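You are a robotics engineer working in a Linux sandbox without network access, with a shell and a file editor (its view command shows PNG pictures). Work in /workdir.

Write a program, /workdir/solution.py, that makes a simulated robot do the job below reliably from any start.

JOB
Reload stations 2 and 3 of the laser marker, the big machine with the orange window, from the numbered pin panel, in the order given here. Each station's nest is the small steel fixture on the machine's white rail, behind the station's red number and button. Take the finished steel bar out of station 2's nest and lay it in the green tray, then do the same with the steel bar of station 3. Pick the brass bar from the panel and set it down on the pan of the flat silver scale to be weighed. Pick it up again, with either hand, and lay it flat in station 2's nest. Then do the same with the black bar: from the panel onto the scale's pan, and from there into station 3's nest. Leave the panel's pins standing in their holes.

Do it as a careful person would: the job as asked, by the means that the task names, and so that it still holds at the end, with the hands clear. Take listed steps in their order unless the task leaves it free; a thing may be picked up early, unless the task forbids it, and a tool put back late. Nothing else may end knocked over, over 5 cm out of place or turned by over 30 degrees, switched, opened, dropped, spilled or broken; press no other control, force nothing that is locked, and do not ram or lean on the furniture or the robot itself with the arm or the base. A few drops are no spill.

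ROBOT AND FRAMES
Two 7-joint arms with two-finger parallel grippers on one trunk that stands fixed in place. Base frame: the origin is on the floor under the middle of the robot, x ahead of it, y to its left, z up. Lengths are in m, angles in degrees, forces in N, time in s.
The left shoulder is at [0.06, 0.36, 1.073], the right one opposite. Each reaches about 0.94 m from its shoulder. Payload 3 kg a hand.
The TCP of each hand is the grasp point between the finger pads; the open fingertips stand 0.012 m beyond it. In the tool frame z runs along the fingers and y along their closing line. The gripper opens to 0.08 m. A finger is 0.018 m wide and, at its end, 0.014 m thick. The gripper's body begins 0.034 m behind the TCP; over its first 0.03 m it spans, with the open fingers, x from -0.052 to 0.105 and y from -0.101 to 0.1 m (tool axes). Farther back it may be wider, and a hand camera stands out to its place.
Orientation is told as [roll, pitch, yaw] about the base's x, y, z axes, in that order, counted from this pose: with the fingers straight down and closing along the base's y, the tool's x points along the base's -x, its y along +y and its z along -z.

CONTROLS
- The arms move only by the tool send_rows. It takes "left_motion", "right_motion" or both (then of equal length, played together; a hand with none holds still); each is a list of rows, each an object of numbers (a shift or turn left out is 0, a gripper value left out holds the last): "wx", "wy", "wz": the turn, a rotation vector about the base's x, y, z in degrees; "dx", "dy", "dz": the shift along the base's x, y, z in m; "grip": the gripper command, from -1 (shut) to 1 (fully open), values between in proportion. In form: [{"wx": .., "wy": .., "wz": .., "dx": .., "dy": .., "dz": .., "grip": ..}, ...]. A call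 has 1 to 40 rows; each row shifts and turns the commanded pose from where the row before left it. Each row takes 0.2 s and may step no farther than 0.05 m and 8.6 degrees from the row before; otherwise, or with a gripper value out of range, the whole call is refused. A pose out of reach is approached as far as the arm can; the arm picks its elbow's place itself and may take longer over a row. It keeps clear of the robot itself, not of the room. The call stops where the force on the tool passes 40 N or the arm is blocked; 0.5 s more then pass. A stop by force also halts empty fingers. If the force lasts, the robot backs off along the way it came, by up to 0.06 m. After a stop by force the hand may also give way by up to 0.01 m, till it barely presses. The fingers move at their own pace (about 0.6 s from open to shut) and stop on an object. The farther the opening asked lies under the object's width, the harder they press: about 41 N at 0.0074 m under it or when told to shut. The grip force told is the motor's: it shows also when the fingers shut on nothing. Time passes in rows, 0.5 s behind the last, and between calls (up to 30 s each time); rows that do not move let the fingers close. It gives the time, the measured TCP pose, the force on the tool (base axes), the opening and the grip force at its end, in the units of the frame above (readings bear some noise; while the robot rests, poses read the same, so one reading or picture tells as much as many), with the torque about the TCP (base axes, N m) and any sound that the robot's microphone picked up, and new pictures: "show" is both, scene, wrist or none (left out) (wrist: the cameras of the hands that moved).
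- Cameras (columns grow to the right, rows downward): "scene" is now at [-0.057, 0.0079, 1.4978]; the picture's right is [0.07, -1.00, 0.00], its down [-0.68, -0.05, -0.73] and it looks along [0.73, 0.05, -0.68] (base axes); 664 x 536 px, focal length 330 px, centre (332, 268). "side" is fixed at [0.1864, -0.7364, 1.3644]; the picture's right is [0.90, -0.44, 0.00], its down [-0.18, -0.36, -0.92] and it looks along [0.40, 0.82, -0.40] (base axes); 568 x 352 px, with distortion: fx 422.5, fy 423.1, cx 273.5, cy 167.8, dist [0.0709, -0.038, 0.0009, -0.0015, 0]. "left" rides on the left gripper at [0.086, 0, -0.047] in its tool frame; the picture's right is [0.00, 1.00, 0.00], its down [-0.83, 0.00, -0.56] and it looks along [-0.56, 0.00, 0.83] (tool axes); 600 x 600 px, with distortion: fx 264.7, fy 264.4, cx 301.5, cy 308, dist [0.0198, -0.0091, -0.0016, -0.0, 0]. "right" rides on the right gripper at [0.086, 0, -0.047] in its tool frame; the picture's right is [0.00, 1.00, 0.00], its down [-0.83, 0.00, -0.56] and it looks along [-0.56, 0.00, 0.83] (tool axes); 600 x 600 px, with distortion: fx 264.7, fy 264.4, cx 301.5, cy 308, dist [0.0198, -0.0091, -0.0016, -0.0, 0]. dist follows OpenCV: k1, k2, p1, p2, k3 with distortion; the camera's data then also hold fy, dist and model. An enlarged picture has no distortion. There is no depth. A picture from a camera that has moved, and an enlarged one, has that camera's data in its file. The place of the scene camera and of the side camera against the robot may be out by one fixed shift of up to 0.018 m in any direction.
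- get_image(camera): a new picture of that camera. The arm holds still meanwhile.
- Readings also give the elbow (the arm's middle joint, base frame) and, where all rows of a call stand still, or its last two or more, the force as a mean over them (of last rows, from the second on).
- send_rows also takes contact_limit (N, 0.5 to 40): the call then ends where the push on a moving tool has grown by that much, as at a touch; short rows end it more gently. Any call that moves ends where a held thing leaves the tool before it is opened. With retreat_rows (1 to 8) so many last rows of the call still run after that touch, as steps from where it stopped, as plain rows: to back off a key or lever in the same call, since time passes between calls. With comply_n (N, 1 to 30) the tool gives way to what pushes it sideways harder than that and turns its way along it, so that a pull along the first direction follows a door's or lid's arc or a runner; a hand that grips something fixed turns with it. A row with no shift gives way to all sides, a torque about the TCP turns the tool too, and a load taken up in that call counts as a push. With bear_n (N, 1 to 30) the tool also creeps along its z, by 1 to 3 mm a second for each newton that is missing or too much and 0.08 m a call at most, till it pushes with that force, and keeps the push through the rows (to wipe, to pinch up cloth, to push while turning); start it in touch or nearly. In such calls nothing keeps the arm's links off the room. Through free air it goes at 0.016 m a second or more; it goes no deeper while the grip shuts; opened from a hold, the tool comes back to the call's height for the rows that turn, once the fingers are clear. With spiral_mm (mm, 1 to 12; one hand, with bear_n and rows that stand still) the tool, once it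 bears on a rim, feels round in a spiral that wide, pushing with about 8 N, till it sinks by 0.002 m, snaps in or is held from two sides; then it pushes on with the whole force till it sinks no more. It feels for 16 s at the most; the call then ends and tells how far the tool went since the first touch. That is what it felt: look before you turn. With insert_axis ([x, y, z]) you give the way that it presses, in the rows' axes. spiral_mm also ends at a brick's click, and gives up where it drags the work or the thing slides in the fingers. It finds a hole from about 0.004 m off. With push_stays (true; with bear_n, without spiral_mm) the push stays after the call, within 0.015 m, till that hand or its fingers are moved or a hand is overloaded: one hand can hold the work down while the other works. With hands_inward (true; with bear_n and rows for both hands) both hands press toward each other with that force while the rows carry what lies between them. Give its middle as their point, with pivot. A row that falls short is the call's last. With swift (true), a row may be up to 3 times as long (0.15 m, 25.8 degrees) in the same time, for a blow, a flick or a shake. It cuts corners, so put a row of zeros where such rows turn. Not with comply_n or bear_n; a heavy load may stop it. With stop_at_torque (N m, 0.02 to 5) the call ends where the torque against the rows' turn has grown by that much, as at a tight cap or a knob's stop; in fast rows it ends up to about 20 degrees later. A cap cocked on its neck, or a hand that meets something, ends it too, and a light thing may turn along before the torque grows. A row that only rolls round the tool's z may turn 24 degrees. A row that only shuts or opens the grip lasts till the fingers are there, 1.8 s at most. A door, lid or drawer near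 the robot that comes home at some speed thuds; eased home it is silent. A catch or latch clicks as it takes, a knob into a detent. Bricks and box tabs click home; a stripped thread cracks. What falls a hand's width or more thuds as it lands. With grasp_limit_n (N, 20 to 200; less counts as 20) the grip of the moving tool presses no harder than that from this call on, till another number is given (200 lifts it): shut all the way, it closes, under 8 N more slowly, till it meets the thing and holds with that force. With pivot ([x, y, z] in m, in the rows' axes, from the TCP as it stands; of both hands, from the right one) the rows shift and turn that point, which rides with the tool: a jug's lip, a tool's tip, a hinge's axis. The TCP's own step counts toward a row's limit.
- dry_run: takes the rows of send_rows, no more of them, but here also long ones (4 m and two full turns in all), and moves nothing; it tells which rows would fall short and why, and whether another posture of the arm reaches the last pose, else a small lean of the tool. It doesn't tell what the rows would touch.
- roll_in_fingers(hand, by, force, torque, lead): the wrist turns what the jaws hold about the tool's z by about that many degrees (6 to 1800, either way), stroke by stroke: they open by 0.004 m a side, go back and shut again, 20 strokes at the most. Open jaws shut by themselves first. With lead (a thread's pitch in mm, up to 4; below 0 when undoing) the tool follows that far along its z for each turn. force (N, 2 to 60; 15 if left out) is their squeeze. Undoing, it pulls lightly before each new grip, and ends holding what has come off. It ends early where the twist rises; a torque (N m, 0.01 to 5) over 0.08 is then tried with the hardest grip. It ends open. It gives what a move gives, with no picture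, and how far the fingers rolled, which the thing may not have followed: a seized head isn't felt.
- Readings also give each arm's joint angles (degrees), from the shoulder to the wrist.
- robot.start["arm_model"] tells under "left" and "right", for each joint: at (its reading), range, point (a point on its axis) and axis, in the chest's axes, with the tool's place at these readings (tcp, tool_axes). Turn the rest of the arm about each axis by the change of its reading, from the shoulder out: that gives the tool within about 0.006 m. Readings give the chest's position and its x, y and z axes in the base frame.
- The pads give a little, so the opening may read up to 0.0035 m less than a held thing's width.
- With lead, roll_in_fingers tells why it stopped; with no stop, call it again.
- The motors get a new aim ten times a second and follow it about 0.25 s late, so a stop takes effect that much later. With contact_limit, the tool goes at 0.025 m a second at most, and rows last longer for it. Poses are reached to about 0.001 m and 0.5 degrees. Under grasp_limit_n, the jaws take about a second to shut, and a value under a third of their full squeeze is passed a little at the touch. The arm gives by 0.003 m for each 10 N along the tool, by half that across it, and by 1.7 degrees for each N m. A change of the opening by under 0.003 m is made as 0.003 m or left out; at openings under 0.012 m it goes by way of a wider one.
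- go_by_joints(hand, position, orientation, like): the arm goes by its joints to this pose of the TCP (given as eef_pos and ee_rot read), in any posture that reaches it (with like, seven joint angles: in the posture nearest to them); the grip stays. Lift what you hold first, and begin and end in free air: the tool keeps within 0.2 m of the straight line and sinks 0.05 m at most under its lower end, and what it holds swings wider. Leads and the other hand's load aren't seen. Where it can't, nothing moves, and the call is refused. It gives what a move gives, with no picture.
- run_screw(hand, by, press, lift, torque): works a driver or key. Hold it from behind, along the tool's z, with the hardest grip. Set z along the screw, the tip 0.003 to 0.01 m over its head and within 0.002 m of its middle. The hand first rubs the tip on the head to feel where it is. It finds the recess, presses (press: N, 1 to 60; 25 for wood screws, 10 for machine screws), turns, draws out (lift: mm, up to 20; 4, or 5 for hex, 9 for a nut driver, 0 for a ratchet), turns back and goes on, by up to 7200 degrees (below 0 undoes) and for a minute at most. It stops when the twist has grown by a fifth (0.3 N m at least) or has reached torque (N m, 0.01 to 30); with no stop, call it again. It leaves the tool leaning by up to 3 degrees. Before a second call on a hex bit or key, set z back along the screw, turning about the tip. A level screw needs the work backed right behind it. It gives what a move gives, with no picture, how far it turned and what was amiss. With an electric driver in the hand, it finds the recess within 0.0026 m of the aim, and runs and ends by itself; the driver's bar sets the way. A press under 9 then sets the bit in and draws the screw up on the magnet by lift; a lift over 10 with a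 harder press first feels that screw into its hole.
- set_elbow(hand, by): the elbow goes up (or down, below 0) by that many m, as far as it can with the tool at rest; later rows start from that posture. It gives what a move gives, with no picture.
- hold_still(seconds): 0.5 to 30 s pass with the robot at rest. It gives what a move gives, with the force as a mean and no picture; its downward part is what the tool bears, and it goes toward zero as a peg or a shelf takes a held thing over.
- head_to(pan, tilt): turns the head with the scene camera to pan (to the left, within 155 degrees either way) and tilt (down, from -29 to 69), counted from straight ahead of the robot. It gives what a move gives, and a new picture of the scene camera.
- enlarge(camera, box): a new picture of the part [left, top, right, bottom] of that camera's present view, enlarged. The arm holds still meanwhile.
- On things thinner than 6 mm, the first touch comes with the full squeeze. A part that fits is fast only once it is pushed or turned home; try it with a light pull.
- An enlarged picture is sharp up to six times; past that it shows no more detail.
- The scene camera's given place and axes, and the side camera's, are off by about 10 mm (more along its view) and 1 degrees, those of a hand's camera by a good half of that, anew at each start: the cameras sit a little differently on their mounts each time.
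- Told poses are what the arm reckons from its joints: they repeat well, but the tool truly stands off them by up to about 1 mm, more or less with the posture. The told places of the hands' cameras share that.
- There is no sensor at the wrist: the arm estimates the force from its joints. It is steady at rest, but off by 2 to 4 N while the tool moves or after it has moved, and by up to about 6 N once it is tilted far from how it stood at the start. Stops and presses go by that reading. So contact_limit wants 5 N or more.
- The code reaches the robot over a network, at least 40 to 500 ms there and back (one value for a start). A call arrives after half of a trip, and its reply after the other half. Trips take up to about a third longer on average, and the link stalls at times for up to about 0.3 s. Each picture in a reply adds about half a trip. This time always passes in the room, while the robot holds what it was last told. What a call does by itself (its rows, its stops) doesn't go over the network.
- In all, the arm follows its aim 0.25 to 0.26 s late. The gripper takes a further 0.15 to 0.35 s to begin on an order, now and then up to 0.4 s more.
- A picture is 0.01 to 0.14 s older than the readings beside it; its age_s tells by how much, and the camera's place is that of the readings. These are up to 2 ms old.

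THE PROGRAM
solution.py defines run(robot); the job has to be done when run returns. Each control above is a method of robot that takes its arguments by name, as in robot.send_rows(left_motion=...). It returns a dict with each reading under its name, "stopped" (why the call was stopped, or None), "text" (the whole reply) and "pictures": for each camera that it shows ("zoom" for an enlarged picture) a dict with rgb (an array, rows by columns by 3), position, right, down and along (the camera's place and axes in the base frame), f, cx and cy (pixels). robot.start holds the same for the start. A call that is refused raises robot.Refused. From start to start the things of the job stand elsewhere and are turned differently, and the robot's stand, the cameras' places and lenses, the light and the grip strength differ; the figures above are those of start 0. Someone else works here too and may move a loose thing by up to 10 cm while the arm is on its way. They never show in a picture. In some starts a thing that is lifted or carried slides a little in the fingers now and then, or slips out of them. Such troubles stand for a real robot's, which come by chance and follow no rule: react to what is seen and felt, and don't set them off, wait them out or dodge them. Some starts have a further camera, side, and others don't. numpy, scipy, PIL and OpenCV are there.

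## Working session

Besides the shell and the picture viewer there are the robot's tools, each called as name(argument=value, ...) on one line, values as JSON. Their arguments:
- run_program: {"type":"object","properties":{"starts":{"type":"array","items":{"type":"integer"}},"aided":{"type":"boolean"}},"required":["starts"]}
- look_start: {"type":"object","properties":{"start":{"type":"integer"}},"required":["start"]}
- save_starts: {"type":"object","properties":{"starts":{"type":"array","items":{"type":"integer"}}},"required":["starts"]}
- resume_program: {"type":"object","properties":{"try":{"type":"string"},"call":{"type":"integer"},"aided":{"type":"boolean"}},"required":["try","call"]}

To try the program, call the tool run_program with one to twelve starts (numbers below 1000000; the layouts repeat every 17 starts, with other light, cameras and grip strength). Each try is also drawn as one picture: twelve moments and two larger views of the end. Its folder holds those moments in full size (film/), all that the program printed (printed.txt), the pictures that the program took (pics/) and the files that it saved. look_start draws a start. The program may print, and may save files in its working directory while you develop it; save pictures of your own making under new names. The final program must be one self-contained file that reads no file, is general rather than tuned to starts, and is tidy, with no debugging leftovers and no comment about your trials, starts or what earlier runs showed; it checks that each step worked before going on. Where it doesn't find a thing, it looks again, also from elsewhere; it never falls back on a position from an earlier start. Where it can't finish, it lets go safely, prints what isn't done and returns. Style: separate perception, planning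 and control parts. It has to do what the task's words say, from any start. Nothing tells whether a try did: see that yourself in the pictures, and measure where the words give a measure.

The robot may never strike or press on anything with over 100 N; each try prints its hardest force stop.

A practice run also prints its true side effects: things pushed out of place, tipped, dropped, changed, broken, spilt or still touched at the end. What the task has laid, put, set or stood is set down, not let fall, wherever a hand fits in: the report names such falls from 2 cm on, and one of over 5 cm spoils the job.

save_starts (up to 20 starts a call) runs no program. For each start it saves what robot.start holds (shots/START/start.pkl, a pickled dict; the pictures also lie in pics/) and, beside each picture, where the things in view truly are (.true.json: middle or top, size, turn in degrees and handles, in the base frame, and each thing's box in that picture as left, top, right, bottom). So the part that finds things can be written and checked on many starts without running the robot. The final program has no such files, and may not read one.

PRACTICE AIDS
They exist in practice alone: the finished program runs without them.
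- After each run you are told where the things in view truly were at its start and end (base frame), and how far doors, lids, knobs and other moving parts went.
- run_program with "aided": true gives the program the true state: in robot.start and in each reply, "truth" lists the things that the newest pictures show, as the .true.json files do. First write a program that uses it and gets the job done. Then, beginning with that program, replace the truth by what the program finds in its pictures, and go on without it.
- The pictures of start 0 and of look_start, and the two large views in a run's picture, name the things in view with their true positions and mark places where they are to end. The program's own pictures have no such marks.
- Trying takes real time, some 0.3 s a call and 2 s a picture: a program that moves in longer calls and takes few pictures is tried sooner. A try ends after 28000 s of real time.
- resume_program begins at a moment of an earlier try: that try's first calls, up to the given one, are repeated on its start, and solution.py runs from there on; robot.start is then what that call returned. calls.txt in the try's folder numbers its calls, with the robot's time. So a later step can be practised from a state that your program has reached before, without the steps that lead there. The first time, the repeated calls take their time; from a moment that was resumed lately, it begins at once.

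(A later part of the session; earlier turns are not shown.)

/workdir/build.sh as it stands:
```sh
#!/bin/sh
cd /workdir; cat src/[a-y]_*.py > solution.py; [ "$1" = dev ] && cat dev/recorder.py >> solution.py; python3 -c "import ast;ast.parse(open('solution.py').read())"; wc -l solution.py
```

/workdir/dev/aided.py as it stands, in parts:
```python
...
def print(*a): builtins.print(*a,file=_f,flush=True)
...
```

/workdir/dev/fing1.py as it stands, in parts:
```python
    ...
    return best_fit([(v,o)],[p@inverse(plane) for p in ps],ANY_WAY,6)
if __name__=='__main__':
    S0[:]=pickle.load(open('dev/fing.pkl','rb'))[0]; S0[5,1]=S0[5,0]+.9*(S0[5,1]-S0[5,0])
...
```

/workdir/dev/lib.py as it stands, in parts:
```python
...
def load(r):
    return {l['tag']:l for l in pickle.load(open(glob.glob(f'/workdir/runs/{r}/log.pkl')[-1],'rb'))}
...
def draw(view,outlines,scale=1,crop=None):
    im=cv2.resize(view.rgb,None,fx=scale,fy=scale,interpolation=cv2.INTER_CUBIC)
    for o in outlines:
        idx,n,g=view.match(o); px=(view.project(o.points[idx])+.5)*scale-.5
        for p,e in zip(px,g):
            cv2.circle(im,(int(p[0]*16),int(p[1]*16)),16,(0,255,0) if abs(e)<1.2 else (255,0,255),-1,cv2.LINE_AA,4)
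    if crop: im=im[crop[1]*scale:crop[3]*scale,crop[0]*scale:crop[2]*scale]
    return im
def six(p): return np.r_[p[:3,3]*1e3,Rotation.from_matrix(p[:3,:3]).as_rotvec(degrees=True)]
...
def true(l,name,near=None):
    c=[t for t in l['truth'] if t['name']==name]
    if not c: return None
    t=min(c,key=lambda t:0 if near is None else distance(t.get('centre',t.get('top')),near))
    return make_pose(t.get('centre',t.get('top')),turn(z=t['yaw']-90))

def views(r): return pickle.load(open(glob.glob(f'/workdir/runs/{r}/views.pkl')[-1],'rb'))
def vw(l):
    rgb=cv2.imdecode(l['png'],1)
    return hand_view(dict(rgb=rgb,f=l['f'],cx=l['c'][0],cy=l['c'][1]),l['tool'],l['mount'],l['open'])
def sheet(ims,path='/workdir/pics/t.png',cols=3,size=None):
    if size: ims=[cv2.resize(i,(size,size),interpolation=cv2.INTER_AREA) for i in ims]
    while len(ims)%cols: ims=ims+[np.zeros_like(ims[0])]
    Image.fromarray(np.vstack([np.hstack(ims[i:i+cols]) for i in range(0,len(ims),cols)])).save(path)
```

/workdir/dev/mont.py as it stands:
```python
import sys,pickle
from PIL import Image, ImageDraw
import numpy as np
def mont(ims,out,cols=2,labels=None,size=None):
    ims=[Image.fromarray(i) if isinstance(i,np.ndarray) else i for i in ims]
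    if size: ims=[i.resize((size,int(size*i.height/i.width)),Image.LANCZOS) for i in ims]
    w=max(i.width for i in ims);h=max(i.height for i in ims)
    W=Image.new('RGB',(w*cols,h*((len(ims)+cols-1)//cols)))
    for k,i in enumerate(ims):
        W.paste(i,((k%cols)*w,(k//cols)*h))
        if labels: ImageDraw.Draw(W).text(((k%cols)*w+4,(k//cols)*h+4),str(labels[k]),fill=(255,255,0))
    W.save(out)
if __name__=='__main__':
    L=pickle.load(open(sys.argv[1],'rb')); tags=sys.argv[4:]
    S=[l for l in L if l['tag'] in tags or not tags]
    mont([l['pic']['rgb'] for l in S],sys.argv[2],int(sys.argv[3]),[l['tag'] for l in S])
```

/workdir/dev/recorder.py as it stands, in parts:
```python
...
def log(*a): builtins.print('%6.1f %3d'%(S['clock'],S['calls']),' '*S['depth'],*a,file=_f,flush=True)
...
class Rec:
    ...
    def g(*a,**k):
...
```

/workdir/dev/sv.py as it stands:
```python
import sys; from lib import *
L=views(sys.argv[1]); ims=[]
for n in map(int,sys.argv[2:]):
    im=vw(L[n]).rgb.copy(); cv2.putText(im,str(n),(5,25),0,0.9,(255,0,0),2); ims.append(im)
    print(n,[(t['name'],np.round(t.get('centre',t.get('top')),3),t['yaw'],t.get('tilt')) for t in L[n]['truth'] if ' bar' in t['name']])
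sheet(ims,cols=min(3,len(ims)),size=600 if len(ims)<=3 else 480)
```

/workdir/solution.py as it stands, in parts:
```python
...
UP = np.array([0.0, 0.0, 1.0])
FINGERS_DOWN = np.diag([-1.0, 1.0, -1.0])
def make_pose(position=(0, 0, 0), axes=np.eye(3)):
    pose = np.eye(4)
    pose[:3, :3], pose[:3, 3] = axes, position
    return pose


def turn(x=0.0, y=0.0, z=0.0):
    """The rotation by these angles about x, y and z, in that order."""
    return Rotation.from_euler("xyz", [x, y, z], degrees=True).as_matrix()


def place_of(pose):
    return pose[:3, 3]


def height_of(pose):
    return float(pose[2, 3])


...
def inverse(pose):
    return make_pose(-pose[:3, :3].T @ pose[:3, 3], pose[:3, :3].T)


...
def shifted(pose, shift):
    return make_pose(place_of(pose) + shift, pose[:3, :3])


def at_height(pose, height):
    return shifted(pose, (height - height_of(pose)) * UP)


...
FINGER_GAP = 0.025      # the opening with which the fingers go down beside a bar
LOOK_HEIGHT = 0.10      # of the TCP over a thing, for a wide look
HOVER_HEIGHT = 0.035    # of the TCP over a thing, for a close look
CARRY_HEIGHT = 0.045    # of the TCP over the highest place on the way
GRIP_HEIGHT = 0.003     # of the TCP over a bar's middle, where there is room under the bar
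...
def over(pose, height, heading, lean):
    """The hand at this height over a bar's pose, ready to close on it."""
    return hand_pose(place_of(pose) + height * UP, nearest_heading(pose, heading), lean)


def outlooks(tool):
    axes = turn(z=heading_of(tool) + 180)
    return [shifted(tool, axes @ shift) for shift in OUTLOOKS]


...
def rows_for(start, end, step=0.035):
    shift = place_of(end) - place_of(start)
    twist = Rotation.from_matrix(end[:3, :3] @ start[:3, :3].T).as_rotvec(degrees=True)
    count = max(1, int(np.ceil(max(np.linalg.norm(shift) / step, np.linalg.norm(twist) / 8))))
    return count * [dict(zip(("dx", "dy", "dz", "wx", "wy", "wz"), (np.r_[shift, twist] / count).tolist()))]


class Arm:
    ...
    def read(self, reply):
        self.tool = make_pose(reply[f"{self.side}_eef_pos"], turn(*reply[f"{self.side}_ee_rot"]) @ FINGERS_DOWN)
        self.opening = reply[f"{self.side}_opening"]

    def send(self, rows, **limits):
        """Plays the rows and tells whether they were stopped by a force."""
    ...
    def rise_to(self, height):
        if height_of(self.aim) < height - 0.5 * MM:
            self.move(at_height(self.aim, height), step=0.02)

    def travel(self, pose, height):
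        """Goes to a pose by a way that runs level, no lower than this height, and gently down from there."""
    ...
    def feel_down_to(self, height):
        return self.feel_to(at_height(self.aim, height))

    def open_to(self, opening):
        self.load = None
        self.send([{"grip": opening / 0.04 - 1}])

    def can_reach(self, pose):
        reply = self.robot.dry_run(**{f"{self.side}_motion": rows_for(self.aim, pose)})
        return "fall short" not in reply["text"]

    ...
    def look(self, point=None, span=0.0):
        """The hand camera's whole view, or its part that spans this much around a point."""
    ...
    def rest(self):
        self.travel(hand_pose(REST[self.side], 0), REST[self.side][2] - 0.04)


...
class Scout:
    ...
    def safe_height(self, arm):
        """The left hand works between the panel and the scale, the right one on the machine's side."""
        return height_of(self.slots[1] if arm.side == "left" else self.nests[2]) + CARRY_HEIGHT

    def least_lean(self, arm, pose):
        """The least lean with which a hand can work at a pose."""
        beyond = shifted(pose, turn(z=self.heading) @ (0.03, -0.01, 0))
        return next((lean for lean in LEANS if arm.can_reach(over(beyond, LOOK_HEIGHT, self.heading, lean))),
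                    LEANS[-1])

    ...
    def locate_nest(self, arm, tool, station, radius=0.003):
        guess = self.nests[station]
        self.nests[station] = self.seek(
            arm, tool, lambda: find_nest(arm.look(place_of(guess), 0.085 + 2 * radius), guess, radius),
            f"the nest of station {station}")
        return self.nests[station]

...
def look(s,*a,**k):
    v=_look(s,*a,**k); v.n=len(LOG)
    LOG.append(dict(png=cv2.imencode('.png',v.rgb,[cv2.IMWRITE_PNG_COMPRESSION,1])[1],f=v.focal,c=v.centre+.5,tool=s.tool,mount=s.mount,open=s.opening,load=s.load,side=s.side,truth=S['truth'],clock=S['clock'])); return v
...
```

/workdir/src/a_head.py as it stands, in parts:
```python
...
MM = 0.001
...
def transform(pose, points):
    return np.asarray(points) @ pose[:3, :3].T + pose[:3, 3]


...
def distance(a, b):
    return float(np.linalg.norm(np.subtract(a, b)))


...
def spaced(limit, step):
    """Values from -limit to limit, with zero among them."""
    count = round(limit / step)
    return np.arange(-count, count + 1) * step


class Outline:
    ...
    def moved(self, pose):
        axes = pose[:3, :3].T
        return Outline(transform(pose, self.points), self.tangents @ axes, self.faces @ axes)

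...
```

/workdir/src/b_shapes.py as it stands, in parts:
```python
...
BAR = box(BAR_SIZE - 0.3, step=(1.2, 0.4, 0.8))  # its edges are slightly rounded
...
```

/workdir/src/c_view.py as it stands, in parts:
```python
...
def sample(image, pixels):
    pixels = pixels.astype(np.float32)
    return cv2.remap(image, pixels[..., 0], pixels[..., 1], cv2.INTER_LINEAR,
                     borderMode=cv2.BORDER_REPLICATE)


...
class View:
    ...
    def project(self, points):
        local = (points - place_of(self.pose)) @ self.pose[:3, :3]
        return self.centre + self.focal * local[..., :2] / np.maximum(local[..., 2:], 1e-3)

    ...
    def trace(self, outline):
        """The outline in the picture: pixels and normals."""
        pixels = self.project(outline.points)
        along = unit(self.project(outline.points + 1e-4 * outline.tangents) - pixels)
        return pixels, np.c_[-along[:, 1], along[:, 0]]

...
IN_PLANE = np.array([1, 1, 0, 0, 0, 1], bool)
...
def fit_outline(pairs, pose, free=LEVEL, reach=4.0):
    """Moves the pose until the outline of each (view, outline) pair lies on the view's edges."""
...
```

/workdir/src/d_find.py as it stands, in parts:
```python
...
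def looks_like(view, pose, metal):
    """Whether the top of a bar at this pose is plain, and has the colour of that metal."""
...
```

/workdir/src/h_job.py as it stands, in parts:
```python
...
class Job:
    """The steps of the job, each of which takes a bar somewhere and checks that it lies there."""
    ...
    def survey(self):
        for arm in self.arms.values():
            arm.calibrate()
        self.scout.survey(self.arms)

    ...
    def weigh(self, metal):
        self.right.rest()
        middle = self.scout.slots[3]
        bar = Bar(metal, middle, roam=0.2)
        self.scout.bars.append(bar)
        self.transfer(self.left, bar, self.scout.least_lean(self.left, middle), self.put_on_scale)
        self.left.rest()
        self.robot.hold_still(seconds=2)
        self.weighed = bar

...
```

View /workdir/pics/t.png

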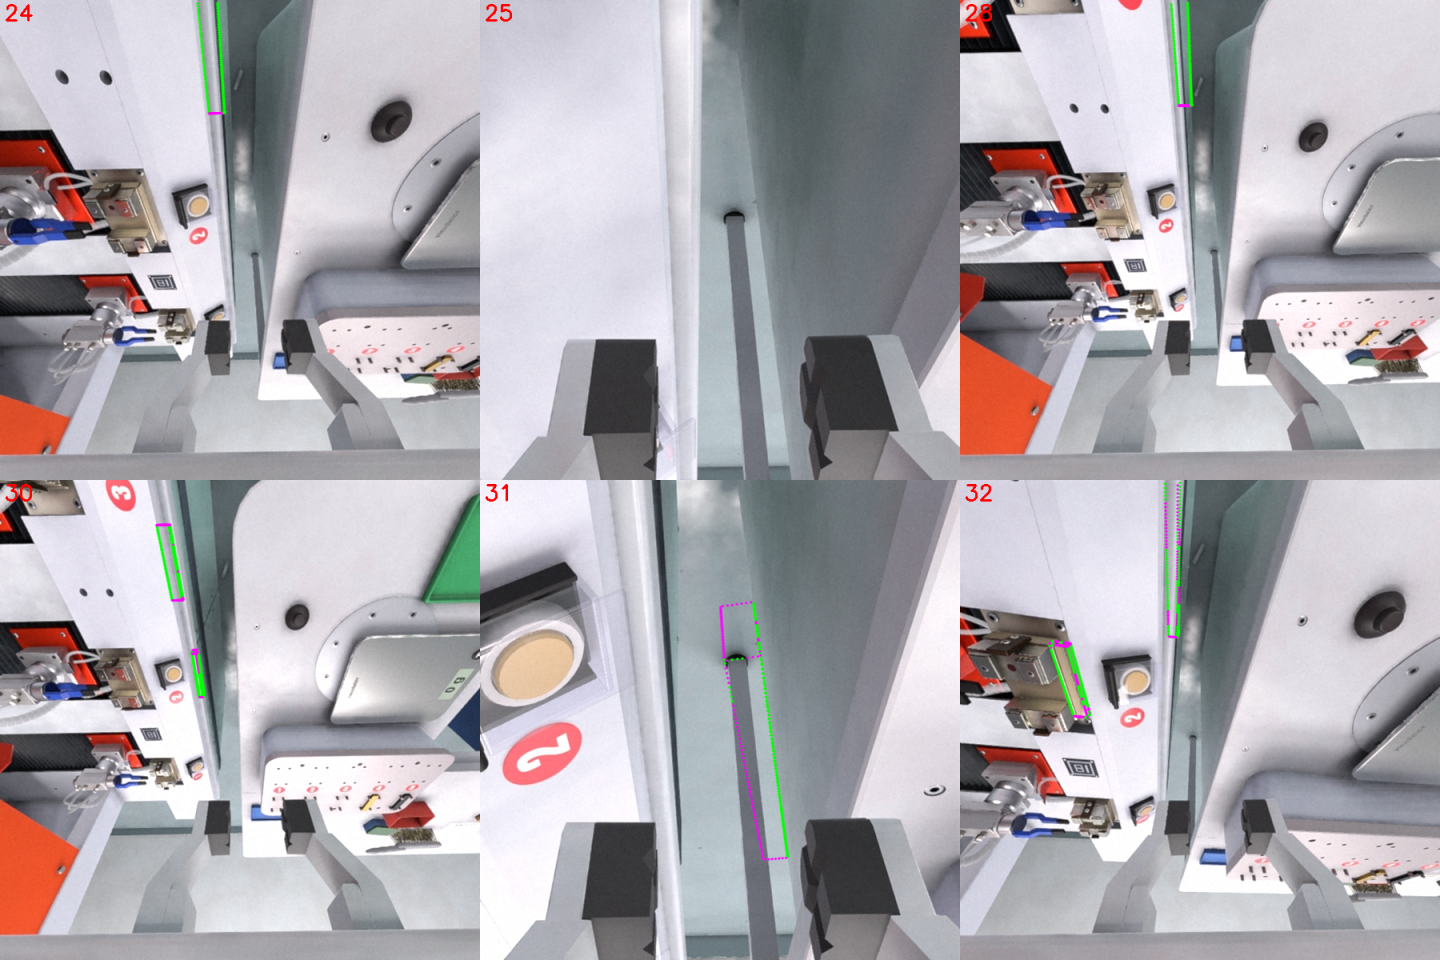

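```bash
cd /workdir && cat > dev/t10.py <<'EOF'
from lib import *
L=views('012_start18'); ims=[]
for n in (50,51,52):
    v=vw(L[n]); T=true(L[n],'black aluminium bar')
    f=fit_outline([(v,BAR)],T,IN_PLANE); print(n,six(f.pose),f.support,f.seen,looks_like(v,f.pose,'black'))
    points = np.array([[(x, y, 3) for x in spaced(31, 0.5)] for y in (-3, 0, 3)]) * MM
    c=sample(v.rgb,v.project(transform(f.pose,points))).astype(float); g=c.mean(2); b=2*g[:,4:-4]-g[:,8:]-g[:,:-8]; print(np.sqrt((b**2).mean(1)),np.median(c,(0,1)))
    ims.append(draw(v,[BAR.moved(f.pose)]))
sheet(ims)
EOF
python3 dev/t10.py; for d in runs/007_* runs/008_*; do grep -H -i -E "left the tool|lost" $d/printed.txt | cut -c1-170 | head -4; done
```

```text
50 [671.25 370.13 965.     0.     0.    45.32] 0.8131739527973078 291 True
[2.67 2.87 2.74] [43. 47. 49.]
51 [671.36 368.61 965.     0.     0.    45.52] 0.861379481905524 291 True
[2.89 3.24 2.28] [44. 47. 49.]
52 [671.82 369.02 965.     0.     0.    45.5 ] 0.7643310776306944 291 True
[3.11 2.93 3.57] [40. 43. 44.]
```

View /workdir/pics/t.png

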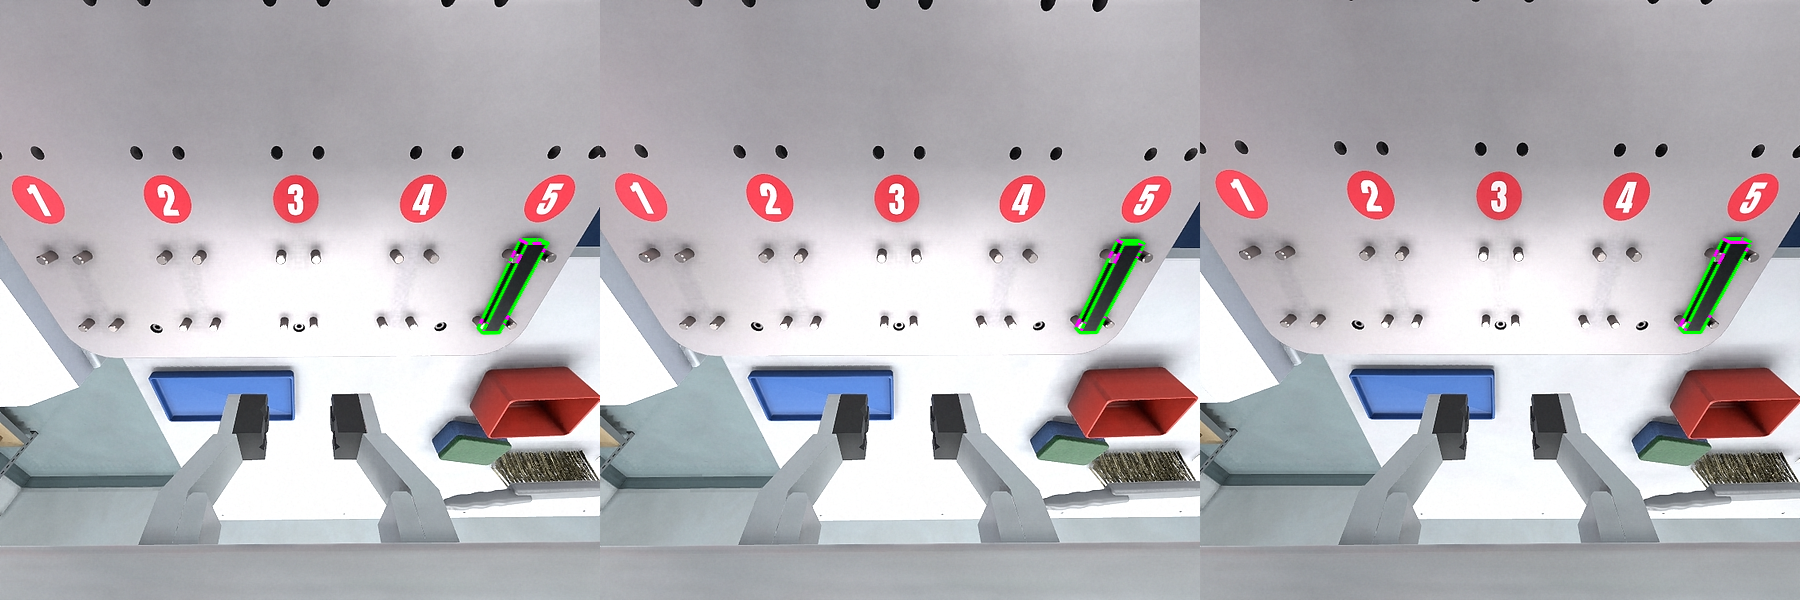

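```bash
cd /workdir && cat > dev/t8.py <<'EOF'
from lib import *
for r in sorted(glob.glob('runs/007_*')+glob.glob('runs/008_*')):
    Ls=pickle.load(open(f'{r}/log.pkl','rb')); o=[]; N=None
    for l in Ls:
        if 'lost' in l['tag'] or 'pick1_far' in l['tag'] and l['tag'][0]=='s' or 'pick2_far' in l['tag'] and l['tag'][0]=='s':
            ts=[t for t in l['truth'] if t['name']=='steel bar']; n=[t for t in Ls[0]['truth'] if 'nest' in t['name'] and ('two' if l['tag'][1]=='2' else 'three') in t['name']]
            if ts and n and 'p' in l:
                t=min(ts,key=lambda t:distance(t['centre'],l['p'])); o.append('%s hand%s bar%s y%s t%s'%(l['tag'],((l['p']-n[0]['top'])@M*1e3).round(),((np.array(t['centre'])-n[0]['top'])@M*1e3).round(),t['yaw'],t.get('tilt')))
    if o: print(r,'\n   '+'\n   '.join(o))
EOF
python3 dev/t8.py | cut -c1-200; cat runs/008_start1/printed.txt | head -30 | cut -c1-200
```

```text
runs/007_start1 
   s3_lost0 hand[  1.   7. 162.] bar[ 1. -1.  3.] y135.0 t0
   s3_lostscene0 hand[  1.   7. 162.] bar[ 1. -1.  3.] y135.0 t0
   s3_pick1_far hand[  1.  -0. 103.] bar[ 1. -1.  3.] y135.0 t0
   s3_pick1_farz hand[  1.  -0. 103.] bar[ 1. -1.  3.] y135.0 t0
   s3_lost1 hand[ 31. 165. 162.] bar[ 97. 581. -36.] y135.0 t0
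   s3_lostscene1 hand[ 31. 165. 162.] bar[ 97. 581. -36.] y135.0 t0
   s3_pick2_far hand[ 97. 581.  65.] bar[ 97. 581. -36.] y135.0 t0
   s3_pick2_farz hand[ 97. 581.  65.] bar[ 97. 581. -36.] y135.0 t0
runs/007_start15 
   s2_lost0 hand[-41. 106. 162.] bar[-18.  29. -24.] y-137.0 t90
   s2_lostscene0 hand[-41. 106. 162.] bar[-18.  29. -24.] y-137.0 t90
   s2_pick1_far hand[-17.  29.  76.] bar[-18.  29. -24.] y-137.0 t90
   s2_pick1_farz hand[-17.  29.  76.] bar[-18.  29. -24.] y-137.0 t90
```

```bash
cd /workdir && cat > dev/dropper.py <<'EOF'


def _run(robot):
    job=Job(robot); job.survey(); sc=job.scout; arm=job.right
    rng=np.random.default_rng(int(abs(place_of(job.right.mount)[0])*1e9)%2**31)
    for st in (2,3):
        job.leans[st]=sc.least_lean(arm,sc.nests[st]); sc.locate_nest(arm,over(sc.nests[st],LOOK_HEIGHT,sc.heading,job.leans[st]),st,.018)
    def near(name,p):
        c=[t for t in S['truth'] if t['name']==name and distance(t['centre'],p)<.2]
        return min(c,key=lambda t:distance(t['centre'],p)) if c else None
    def shots(name,pose,lean):
        first=len(LOG); tool=over(make_pose(place_of(pose),turn(z=45)),LOOK_HEIGHT,sc.heading,lean)
        for o in outlooks(tool)[:2]:
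            if arm.can_reach(o): arm.travel(o,sc.safe_height(arm)); arm.look()
        t=near(name,place_of(pose))
        if t is None: log('DROP lost',first); return None
        P=make_pose(t['centre'],turn(z=t['yaw']-90))
        try:
            arm.travel(over(P,.1,sc.heading,lean),sc.safe_height(arm)); arm.look(); arm.look(place_of(P),.13)
            arm.travel(at_height(over(P,0,sc.heading,lean),max(height_of(P)+HOVER_HEIGHT,.0)),sc.safe_height(arm)); arm.look(place_of(P),.096)
        except Trouble as e: log('hover failed',e)
        n=min((2,3),key=lambda s:distance(place_of(sc.nests[s]),place_of(P)))
        log('DROP',name,first,len(LOG),'nest',place_of(inverse(sc.nests[n])@P)*1e3,'yaw',t['yaw'],'tilt',t.get('tilt'),t['size'])
        return P
    def grab(P,lean):
        arm.open_to(FINGER_GAP); tool=over(P,GRIP_HEIGHT,sc.heading,lean)
        arm.travel(shifted(tool,.03*UP),sc.safe_height(arm)); arm.feel_down_to(height_of(tool)); arm.open_to(0)
        arm.rise_to(sc.safe_height(arm)); return arm.opening>.003
    def drop(st,v,name):
        N=sc.nests[st]; goal=place_of(sc.tray) if name=='steel bar' or rng.random()<.3 else place_of(sc.scale); d=goal-place_of(N); d[2]=0; d/=d@turn(z=45)[:,1]
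        hand=lambda v:make_pose(place_of(N)+d*v+CARRY_HEIGHT*UP,turn(z=45)@turn(x=roll)@turn(y=-job.leans[st])@FINGERS_DOWN)
        roll=rng.uniform(-12,12); back=min(.07,max(v,0))
        arm.travel(hand(v-back),sc.safe_height(arm))
        rows=[dict(r) for r in rows_for(hand(v-back),hand(v+.03*(back>0)))]; rows[max(0,len(rows)-2)]['grip']=-.4
        arm.aim=hand(v+.03*(back>0)); arm.send(rows+[{}]); log('dropped at',v)
        return arm.tool
    for st,name in ((2,'steel bar'),(3,'steel bar'),(2,'brass bar'),(3,'black aluminium bar')):
        P=sc.nests[st]
        if name!='steel bar':
            try: job.weigh(name[:5].strip()); P=job.weighed.pose; arm.travel(over(P,.1,45,0),1.0); arm.look(); P=make_pose(near(name,place_of(P))['centre'],turn(z=45))
            except Exception as e: log('weigh failed',repr(e)); job.left.rest(); continue
        for k in range(6 if name=='steel bar' else 3):
            try:
                if not grab(P,job.leans[st]): log('grab failed'); break
                v=rng.uniform(.25,.58) if k<(3 if name=='steel bar' else 2) else rng.uniform(0,.06)
                P=shots(name,drop(st,v,name),job.leans[st])
                if P is None: break
            except Trouble as e: log('trouble',e); break
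        arm.open_to(FINGER_GAP); arm.rest()
EOF
python3 - <<'EOF'
p='/workdir/src/h_job.py'; s=open(p).read()
s=s.replace("middle = self.scout.slots[3]","middle = self.scout.slots[3]")
open(p,'w').write(s)
EOF
./build.sh dev; sed -i 's/middle = self.scout.slots\[3\]/middle = self.scout.slots[4]/' solution.py; cat dev/dropper.py >> solution.py
```

```text
1329 solution.py
```

run_program(starts=[2,5,6,9], aided=true)

```text
start 2: the program ran to its end; ended at 627 s after 387 calls; force stops 0; side effects: bar was dropped, not set down; bar was dropped, not set down; brass was dropped, not set down; steel bar was let fall 7 cm into its place; steel bar was let fall 5 cm into its place; brass bar was let fall 7 cm into its place; picture: runs/013_start2/film.png
truly, at the start (base frame, m): steel bar middle [0.858, -0.231, 0.921], turned 135.0 degrees; done tray top [0.373, 0.037, 0.88], turned 135.0 degrees; steel bar middle [0.681, -0.408, 0.921], turned 135.0 degrees; brass bar middle [0.722, 0.318, 0.965], turned 135.0 degrees; parts scale pan top [0.551, 0.106, 0.894], turned -135.0 degrees; station two nest top [0.858, -0.231, 0.918], turned 135.0 degrees; black aluminium bar middle [0.672, 0.368, 0.965], turned 135.0 degrees; station three nest top [0.681, -0.408, 0.918], turned 135.0 degrees; locating pin middle [0.646, 0.357, 0.963], turned 135.0 degrees; locating pin middle [0.661, 0.342, 0.963], turned 135.0 degrees; locating pin middle [0.696, 0.307, 0.963], turned 135.0 degrees; locating pin middle [0.683, 0.394, 0.963], turned 135.0 degrees; locating pin middle [0.711, 0.292, 0.963], turned 135.0 degrees; locating pin middle [0.698, 0.379, 0.963], turned 135.0 degrees; station three button flap middle [0.613, -0.353, 0.893], turned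 to -0.0 degrees (shut 0.0, open 115.0); station three start button middle [0.618, -0.358, 0.891], slid to -0.0 (shut 0.0, open 0.004)
truly, at the end (base frame, m): steel bar middle [0.578, -0.08, 0.878], turned 141.0 degrees; done tray top [0.372, 0.038, 0.88], turned 135.0 degrees; steel bar middle [0.655, -0.379, 0.903], turned -53.0 degrees; brass bar middle [0.628, 0.027, 0.88], turned 155.0 degrees; parts scale pan top [0.551, 0.106, 0.894], turned -135.0 degrees; station two nest top [0.858, -0.231, 0.918], turned 135.0 degrees; black aluminium bar middle [0.646, -0.401, 0.894], turned 107.0 degrees; station three nest top [0.681, -0.408, 0.918], turned 135.0 degrees; station three button flap middle [0.613, -0.353, 0.893], turned to -0.0 degrees (shut 0.0, open 115.0); station three start button middle [0.618, -0.358, 0.891], slid to -0.0 (shut 0.0, open 0.004); locating pin middle [0.646, 0.357, 0.963], turned 135.0 degrees; locating pin middle [0.661, 0.342, 0.963], turned 135.0 degrees; locating pin middle [0.683, 0.394, 0.963], turned 135.0 degrees; locating pin middle [0.698, 0.379, 0.963], turned 135.0 degrees; station three upper jaw middle [0.732, -0.459, 0.931], slid to -0.0 (shut 0.0, open 0.004); station four button flap middle [0.436, -0.529, 0.893], turned to -0.0 degrees (shut 0.0, open 115.0)
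truly, parts that move: station three button flap turns from 0 (shut) to 115 (open) degrees: -0 at the start, -0 to -0 on the way, -0 at the end; station three start button slides from 0 (shut) to 4 (open) mm: -0 at the start, -0 to -0 on the way, -0 at the end; station two button flap turns from 0 (shut) to 115 (open) degrees: -0 at the start, -0 to -0 on the way, -0 at the end; station three upper jaw slides from 0 (shut) to 4 (open) mm: -0 at the start, -0 to -0 on the way, -0 at the end; station four button flap turns from 0 (shut) to 115 (open) degrees: -0 at the start, -0 to -0 on the way, -0 at the end; station two upper jaw slides from 0 (shut) to 4 (open) mm: -0 at the start, -0 to -0 on the way, -0 at the end; station two lower jaw slides from 0 (shut) to 4 (open) mm: -0 at the start, -0 to -0 on the way, -0 at the end; station two start button slides from 0 (shut) to 4 (open) mm: -0 at the start, -0 to -0 on the way, -0 at the end

start 5: the program ran to its end; ended at 303 s after 238 calls; force stops 1, the hardest at 42 N; side effects: bar on the floor; black was dropped, not set down; bar was dropped, not set down; bar was dropped, not set down; steel bar was let fall 95 cm into its place; steel bar was let fall 8 cm into its place; picture: runs/013_start5/film.png
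truly, at the start (base frame, m): steel bar middle [0.787, -0.16, 0.921], turned 135.0 degrees; done tray top [0.386, 0.004, 0.879], turned 135.0 degrees; steel bar middle [0.61, -0.337, 0.921], turned 135.0 degrees; brass bar middle [0.652, 0.388, 0.965], turned 135.0 degrees; parts scale pan top [0.565, 0.073, 0.894], turned -135.0 degrees; station two nest top [0.787, -0.16, 0.918], turned 135.0 degrees; black aluminium bar middle [0.601, 0.439, 0.965], turned 135.0 degrees; station three nest top [0.61, -0.337, 0.918], turned 135.0 degrees; locating pin middle [0.59, 0.413, 0.963], turned 135.0 degrees; locating pin middle [0.626, 0.378, 0.963], turned 135.0 degrees; locating pin middle [0.575, 0.428, 0.963], turned 135.0 degrees; locating pin middle [0.641, 0.362, 0.963], turned 135.0 degrees; locating pin middle [0.627, 0.45, 0.963], turned 135.0 degrees; locating pin middle [0.676, 0.327, 0.963], turned 135.0 degrees; locating pin middle [0.662, 0.414, 0.963], turned 135.0 degrees; locating pin middle [0.612, 0.465, 0.963], turned 135.0 degrees
truly, at the end (base frame, m): steel bar middle [0.343, -0.038, 0.003], turned 148.0 degrees; done tray top [0.387, 0.003, 0.879], turned 135.0 degrees; steel bar middle [0.343, 0.056, 0.882], turned -39.0 degrees; brass bar middle [0.761, -0.133, 0.903], turned -33.0 degrees; parts scale pan top [0.565, 0.073, 0.894], turned -135.0 degrees; station two nest top [0.787, -0.16, 0.918], turned 135.0 degrees; black aluminium bar middle [0.448, 0.306, 0.878], turned -37.0 degrees; station three nest top [0.61, -0.337, 0.918], turned 135.0 degrees; locating pin middle [0.575, 0.428, 0.963], turned 135.0 degrees; locating pin middle [0.59, 0.413, 0.963], turned 135.0 degrees; station three button flap middle [0.542, -0.282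, 0.893], turned to -0.0 degrees (shut 0.0, open 115.0); locating pin middle [0.612, 0.465, 0.963], turned 135.0 degrees; station three start button middle [0.547, -0.287, 0.891], slid to -0.0 (shut 0.0, open 0.004); station three upper jaw middle [0.661, -0.388, 0.931], slid to -0.0 (shut 0.0, open 0.004); locating pin middle [0.627, 0.45, 0.963], turned 135.0 degrees; locating pin middle [0.626, 0.378, 0.963], turned 135.0 degrees
truly, parts that move: station three upper jaw slides from 0 (shut) to 4 (open) mm: -0 at the start, -0 to -0 on the way, -0 at the end; station three button flap turns from 0 (shut) to 115 (open) degrees: -0 at the start, -0 to -0 on the way, -0 at the end; station three start button slides from 0 (shut) to 4 (open) mm: -0 at the start, -0 to -0 on the way, -0 at the end; station two upper jaw slides from 0 (shut) to 4 (open) mm: -0 at the start, -0 to -0 on the way, -0 at the end; station two lower jaw slides from 0 (shut) to 4 (open) mm: -0 at the start, -0 to -0 on the way, -0 at the end; station two start button slides from 0 (shut) to 4 (open) mm: -0 at the start, -0 to -0 on the way, -0 at the end; station two button flap turns from 0 (shut) to 115 (open) degrees: -0 at the start, -0 to -0 on the way, -0 at the end; station two swivel head turns from 0 (shut) to 180 (open) degrees: 0 at the start, 0 to 0 on the way, 0 at the end

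start 6: the program ran to its end; ended at 409 s after 307 calls; force stops 0; side effects: brass was dropped, not set down; bar was dropped, not set down; bar was dropped, not set down; black was dropped, not set down; bar doesn't lie flat; steel bar was let fall 8 cm into its place; picture: runs/013_start6/film.png
truly, at the start (base frame, m): steel bar middle [0.823, -0.196, 0.921], turned 135.0 degrees; done tray top [0.324, 0.086, 0.879], turned 135.0 degrees; steel bar middle [0.646, -0.372, 0.921], turned 135.0 degrees; brass bar middle [0.687, 0.353, 0.965], turned 135.0 degrees; parts scale pan top [0.503, 0.155, 0.894], turned -135.0 degrees; station two nest top [0.823, -0.196, 0.918], turned 135.0 degrees; black aluminium bar middle [0.636, 0.404, 0.965], turned 135.0 degrees; station three nest top [0.646, -0.372, 0.918], turned 135.0 degrees; station three button flap middle [0.577, -0.317, 0.893], turned to -0.0 degrees (shut 0.0, open 115.0); station three start button middle [0.583, -0.322, 0.891], slid to -0.0 (shut 0.0, open 0.004); locating pin middle [0.661, 0.342, 0.963], turned 135.0 degrees; locating pin middle [0.625, 0.378, 0.963], turned 135.0 degrees; locating pin middle [0.676, 0.327, 0.963], turned 135.0 degrees; locating pin middle [0.61, 0.393, 0.963], turned 135.0 degrees; station two button flap middle [0.754, -0.14, 0.893], turned to -0.0 degrees (shut 0.0, open 115.0); locating pin middle [0.711, 0.292, 0.963], turned 135.0 degrees
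truly, at the end (base frame, m): steel bar middle [0.365, 0.041, 0.886], turned 23.0 degrees; done tray top [0.324, 0.086, 0.879], turned 135.0 degrees; steel bar middle [0.419, -0.064, 0.878], turned -64.0 degrees; brass bar middle [0.415, 0.012, 0.878], turned -71.0 degrees; parts scale pan top [0.503, 0.155, 0.894], turned -135.0 degrees; station two nest top [0.823, -0.196, 0.918], turned 135.0 degrees; black aluminium bar middle [0.474, 0.259, 0.896], turned 134.0 degrees; station three nest top [0.646, -0.372, 0.918], turned 135.0 degrees; station three button flap middle [0.577, -0.317, 0.893], turned to -0.0 degrees (shut 0.0, open 115.0); station three start button middle [0.583, -0.322, 0.891], slid to -0.0 (shut 0.0, open 0.004); locating pin middle [0.61, 0.393, 0.963], turned 135.0 degrees; locating pin middle [0.625, 0.378, 0.963], turned 135.0 degrees; locating pin middle [0.647, 0.43, 0.963], turned 135.0 degrees; locating pin middle [0.662, 0.415, 0.963], turned 135.0 degrees; station three upper jaw middle [0.697, -0.423, 0.931], slid to -0.0 (shut 0.0, open 0.004); locating pin middle [0.661, 0.342, 0.963], turned 135.0 degrees
truly, parts that move: station three button flap turns from 0 (shut) to 115 (open) degrees: -0 at the start, -0 to -0 on the way, -0 at the end; station three start button slides from 0 (shut) to 4 (open) mm: -0 at the start, -0 to -0 on the way, -0 at the end; station two button flap turns from 0 (shut) to 115 (open) degrees: -0 at the start, -0 to -0 on the way, -0 at the end; station three upper jaw slides from 0 (shut) to 4 (open) mm: -0 at the start, -0 to -0 on the way, -0 at the end; station three lower jaw slides from 0 (shut) to 4 (open) mm: -0 at the start, -0 to -0 on the way, -0 at the end; station four button flap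 turns from 0 (shut) to 115 (open) degrees: -0 at the start, -0 to -0 on the way, -0 at the end; parts scale tare button slides from 0 (shut) to 2 (open) mm: -0 at the start, -0 to -0 on the way, -0 at the end; station four start button slides from 0 (shut) to 4 (open) mm: -0 at the start, -0 to -0 on the way, -0 at the end

start 9: the program ran to its end; ended at 456 s after 338 calls; force stops 0; side effects: bar was dropped, not set down; steel bar was let fall 6 cm into its place; brass bar was let fall 4 cm into its place; black aluminium bar was let fall 4 cm into its place; picture: runs/013_start9/film.png
truly, at the start (base frame, m): steel bar middle [0.858, -0.231, 0.921], turned 135.0 degrees; done tray top [0.371, 0.038, 0.879], turned 135.0 degrees; steel bar middle [0.681, -0.408, 0.921], turned 135.0 degrees; brass bar middle [0.722, 0.318, 0.965], turned 135.0 degrees; parts scale pan top [0.551, 0.107, 0.894], turned -135.0 degrees; station two nest top [0.858, -0.231, 0.918], turned 135.0 degrees; black aluminium bar middle [0.672, 0.368, 0.965], turned 135.0 degrees; station three nest top [0.681, -0.408, 0.918], turned 135.0 degrees; locating pin middle [0.646, 0.357, 0.963], turned 135.0 degrees; locating pin middle [0.661, 0.342, 0.963], turned 135.0 degrees; locating pin middle [0.696, 0.307, 0.963], turned 135.0 degrees; locating pin middle [0.711, 0.292, 0.963], turned 135.0 degrees; locating pin middle [0.747, 0.256, 0.963], turned 135.0 degrees; station three button flap middle [0.613, -0.353, 0.893], turned to -0.0 degrees (shut 0.0, open 115.0); parts scale tare button middle [0.438, 0.142, 0.894], slid to -0.0 (shut 0.0, open 0.002); locating pin middle [0.683, 0.394, 0.963], turned 135.0 degrees
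truly, at the end (base frame, m): steel bar middle [0.467, -0.067, 0.878], turned -123.0 degrees; done tray top [0.378, 0.033, 0.879], turned 133.0 degrees; steel bar middle [0.354, 0.044, 0.885], turned -175.0 degrees; brass bar middle [0.827, -0.198, 0.903], turned 147.0 degrees; parts scale pan top [0.55, 0.107, 0.894], turned -135.0 degrees; station two nest top [0.858, -0.231, 0.918], turned 135.0 degrees; black aluminium bar middle [0.667, -0.383, 0.905], turned -153.0 degrees; station three nest top [0.681, -0.408, 0.918], turned 135.0 degrees; station three button flap middle [0.613, -0.353, 0.893], turned to -0.0 degrees (shut 0.0, open 115.0); station three start button middle [0.618, -0.358, 0.891], slid to -0.0 (shut 0.0, open 0.004); locating pin middle [0.646, 0.357, 0.963], turned 135.0 degrees; locating pin middle [0.661, 0.342, 0.963], turned 135.0 degrees; locating pin middle [0.683, 0.394, 0.963], turned 135.0 degrees; locating pin middle [0.698, 0.379, 0.963], turned 135.0 degrees; station three upper jaw middle [0.732, -0.459, 0.931], slid to -0.0 (shut 0.0, open 0.004); station four button flap middle [0.436, -0.529, 0.893], turned to -0.0 degrees (shut 0.0, open 115.0)
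truly, parts that move: station three button flap turns from 0 (shut) to 115 (open) degrees: -0 at the start, -0 to -0 on the way, -0 at the end; parts scale tare button slides from 0 (shut) to 2 (open) mm: -0 at the start, -0 to -0 on the way, -0 at the end; station three start button slides from 0 (shut) to 4 (open) mm: -0 at the start, -0 to -0 on the way, -0 at the end; station three upper jaw slides from 0 (shut) to 4 (open) mm: -0 at the start, -0 to -0 on the way, -0 at the end; station four button flap turns from 0 (shut) to 115 (open) degrees: -0 at the start, -0 to -0 on the way, -0 at the end; station two upper jaw slides from 0 (shut) to 4 (open) mm: -0 at the start, -0 to -0 on the way, -0 at the end; station two lower jaw slides from 0 (shut) to 4 (open) mm: -0 at the start, -0 to -0 on the way, -0 at the end; station two start button slides from 0 (shut) to 4 (open) mm: -0 at the start, -0 to -0 on the way, -0 at the end
```

```bash
cd /workdir && ./build.sh dev; grep -h -E "DROP|failed|trouble" runs/013_start{2,5,6,9}/trace.txt | cut -c12-110 | sed 's/aluminium //; s/\[0.0.*//' ; cat > dev/drops.py <<'EOF'
from lib import *
import re
def drops():
    for f in sorted(glob.glob('/workdir/runs/013_*/trace.txt')):
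        r=f.split('/')[-2]; L=None
        for l in open(f):
            m=re.search(r'DROP (.* bar) (\d+) (\d+) nest \[(.*?)\] yaw (\S+) tilt (\S+)',l)
            if m:
                L=L or views(r); yield r,m[1],L,int(m[2]),int(m[3]),np.array(m[4].split(),float),float(m[5]),float(m[6])
if __name__=='__main__':
    ims=[]
    for r,name,L,a,b,p,yaw,tilt in drops():
        if p[1]<120 or tilt>3 and abs(tilt-180)>3:
            im=vw(L[b-2]).rgb.copy(); cv2.putText(im,f'{r[9:]}#{b-2} t{tilt:.0f}',(5,40),0,1.4,(255,0,0),3); ims.append(im)
    sheet(ims,cols=5,size=300)
EOF
python3 dev/drops.py
```

```text
1329 solution.py
 DROP steel bar 26 31 nest [-100.5  343.7  -42.1] yaw 77.0 tilt 0 
 DROP steel bar 31 36 nest [114.9 389.8 -42.1] yaw -112.0 tilt 0 
 DROP steel bar 36 41 nest [-90.6 305.5 -42.1] yaw 141.0 tilt 180 
 grab failed
 DROP steel bar 41 46 nest [ 98.6 561.7 -37.1] yaw -46.0 tilt 179 
 DROP steel bar 46 51 nest [ 50.6 260.4 -42.1] yaw -52.0 tilt 180 
 DROP steel bar 51 56 nest [101.5 554.6 -37.1] yaw 147.0 tilt 1 
 DROP steel bar 56 61 nest [  1.8  37.7 -17.1] yaw -54.0 tilt 180 
 grab failed
 DROP brass bar 68 73 nest [ 19.7 391.7 -22.1] yaw 134.0 tilt 1 
 DROP brass bar 73 78 nest [ 20.4 345.7 -40.1] yaw 155.0 tilt 0 
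 grab failed
 DROP black bar 85 90 nest [ 43.1 487.1 -23.1] yaw 136.0 tilt 1 
 DROP black bar 90 95 nest [-15.6 387.5 -22.1] yaw 134.0 tilt 1 
 hover failed the hand met something
 DROP black bar 95 99 nest [-20.1  29.9 -26.1] yaw 107.0 tilt 90 
 DROP lost 19
 DROP steel bar 21 26 nest [ 88.8 468.8 -38.1] yaw -39.0 tilt 180 
 grab failed
 DROP brass bar 33 38 nest [ 17.9 524.3 -42.6] yaw 101.0 tilt 0 
 DROP brass bar 38 43 nest [ 11.1 426.7 -22.6] yaw -57.0 tilt 179 
 DROP brass bar 43 48 nest [  1.3  38.5 -17.6] yaw -33.0 tilt 180 
 DROP black bar 55 59 nest [ 87.4 453.7 133.4] yaw 135.0 tilt 4 
 grab failed
 DROP steel bar 75 80 nest [104.4 482.8 -33.6] yaw 19.0 tilt 172 
 grab failed
 DROP steel bar 80 85 nest [ 57.9 351.2 -42.6] yaw 135.0 tilt 0 
 trouble the hand met something
 DROP brass bar 92 97 nest [ 19.  416.2 -18.5] yaw 134.0 tilt 89 
 DROP brass bar 97 102 nest [108.  435.4 -42.6] yaw -71.0 tilt 180 
 grab failed
 DROP black bar 109 114 nest [ 74.8 568.2 -24.5] yaw 134.0 tilt 1 
 grab failed
 DROP steel bar 26 31 nest [-115.1  361.5  -42.4] yaw -123.0 tilt 0 
 grab failed
 DROP steel bar 31 36 nest [ 49.8 288.2 -42.5] yaw 133.0 tilt 0 
 DROP steel bar 36 41 nest [ 83.7 469.2 -35.5] yaw 75.0 tilt 90 
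 DROP steel bar 41 46 nest [ 91.4 550.5 -35.5] yaw -154.0 tilt 90 
 grab failed
 DROP brass bar 54 59 nest [ 15.7 260.3 -42.4] yaw -71.0 tilt 180 
 DROP brass bar 59 64 nest [ 19.3 426.5 -22.4] yaw 163.0 tilt 1 
 DROP brass bar 64 69 nest [  1.5  45.4 -17.4] yaw 147.0 tilt 0 
 DROP black bar 76 81 nest [ -0.5 419.5 -22.4] yaw 135.0 tilt 1 
 DROP black bar 81 86 nest [ 58.2 516.3 -23.4] yaw 134.0 tilt 1 
 DROP black bar 86 91 nest [  7.5  28.  -15.5] yaw -153.0 tilt 4 
```

View /workdir/pics/t.png

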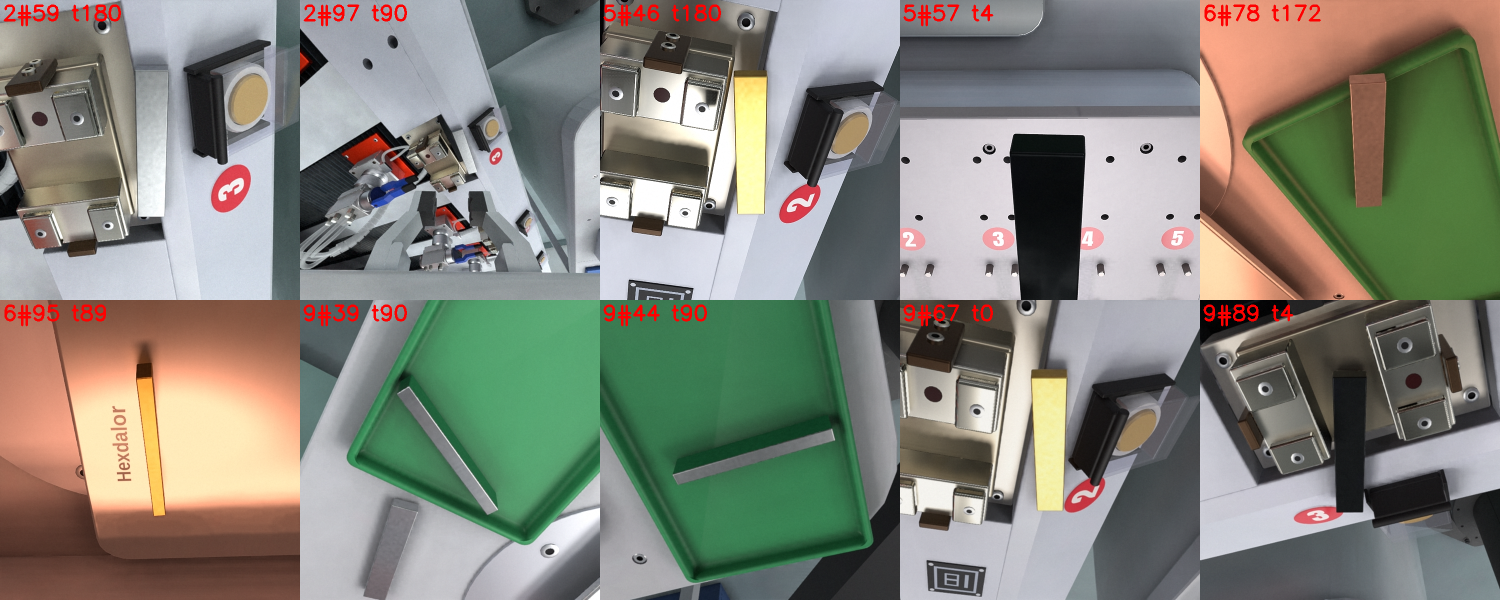

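```bash
cd /workdir && for s in 2 5 6 9; do grep -B2 -E "grab failed|trouble" runs/013_start$s/trace.txt | grep -v "^--" | cut -c12-100 | sed 's/aluminium //; s/\[0.0.*//' | paste - - - | sed 's/  */ /g'; done; python3 dev/sv.py 013_start6 0 20 45 72 75 94 >/dev/null
```

```text
 DROP steel bar 36 41 nest [-90.6 305.5 -42.1] yaw 141.0 tilt 180 	 - feel_to = True (578.3 -79.8 907.0 h-129.2) tips 893.0 	 grab failed
 DROP steel bar 56 61 nest [ 1.8 37.7 -17.1] yaw -54.0 tilt 180 	 - feel_to = True (655.8 -379.6 922.6 h-144.0) tips 910.6 	 grab failed
 DROP brass bar 73 78 nest [ 20.4 345.7 -40.1] yaw 155.0 tilt 0 	 - feel_to = True (627.8 25.8 909.7 h-114.9) tips 895.7 	 grab failed
 DROP steel bar 21 26 nest [ 88.8 468.8 -38.1] yaw -39.0 tilt 180 	 - feel_to = True (342.6 57.2 898.9 h-129.1) tips 886.9 	 grab failed
 HEARD heard: thud	 - feel_to = False (529.8 221.3 1056.2 h-135.0) tips 1044.2 	 grab failed
 DROP steel bar 75 80 nest [104.4 482.8 -33.6] yaw 19.0 tilt 172 	 - feel_to = True (378.7 44.0 904.0 h-70.9) tips 890.8 	 grab failed
 - feel_to = True (439.1 -83.2 887.7 h-135.0) tips 875.7 	 STOP stopped in row 4 (right hand): the held thing left the tool; the commanded pose 	 trouble the hand met something
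 DROP brass bar 97 102 nest [108. 435.4 -42.6] yaw -71.0 tilt 180 	 - feel_to = True (415.0 12.0 900.6 h-161.1) tips 887.5 	 grab failed
 DROP black bar 109 114 nest [ 74.8 568.2 -24.5] yaw 134.0 tilt 1 	 - feel_to = True (474.9 259.1 917.7 h-136.2) tips 905.7 	 grab failed
 DROP steel bar 26 31 nest [-115.1 361.5 -42.4] yaw -123.0 tilt 0 	 - feel_to = True (521.0 -56.1 891.3 h147.2) tips 877.3 	 grab failed
 DROP steel bar 41 46 nest [ 91.4 550.5 -35.5] yaw -154.0 tilt 90 	 - feel_to = True (356.3 46.5 904.4 h-64.0) tips 892.4 	 grab failed
```

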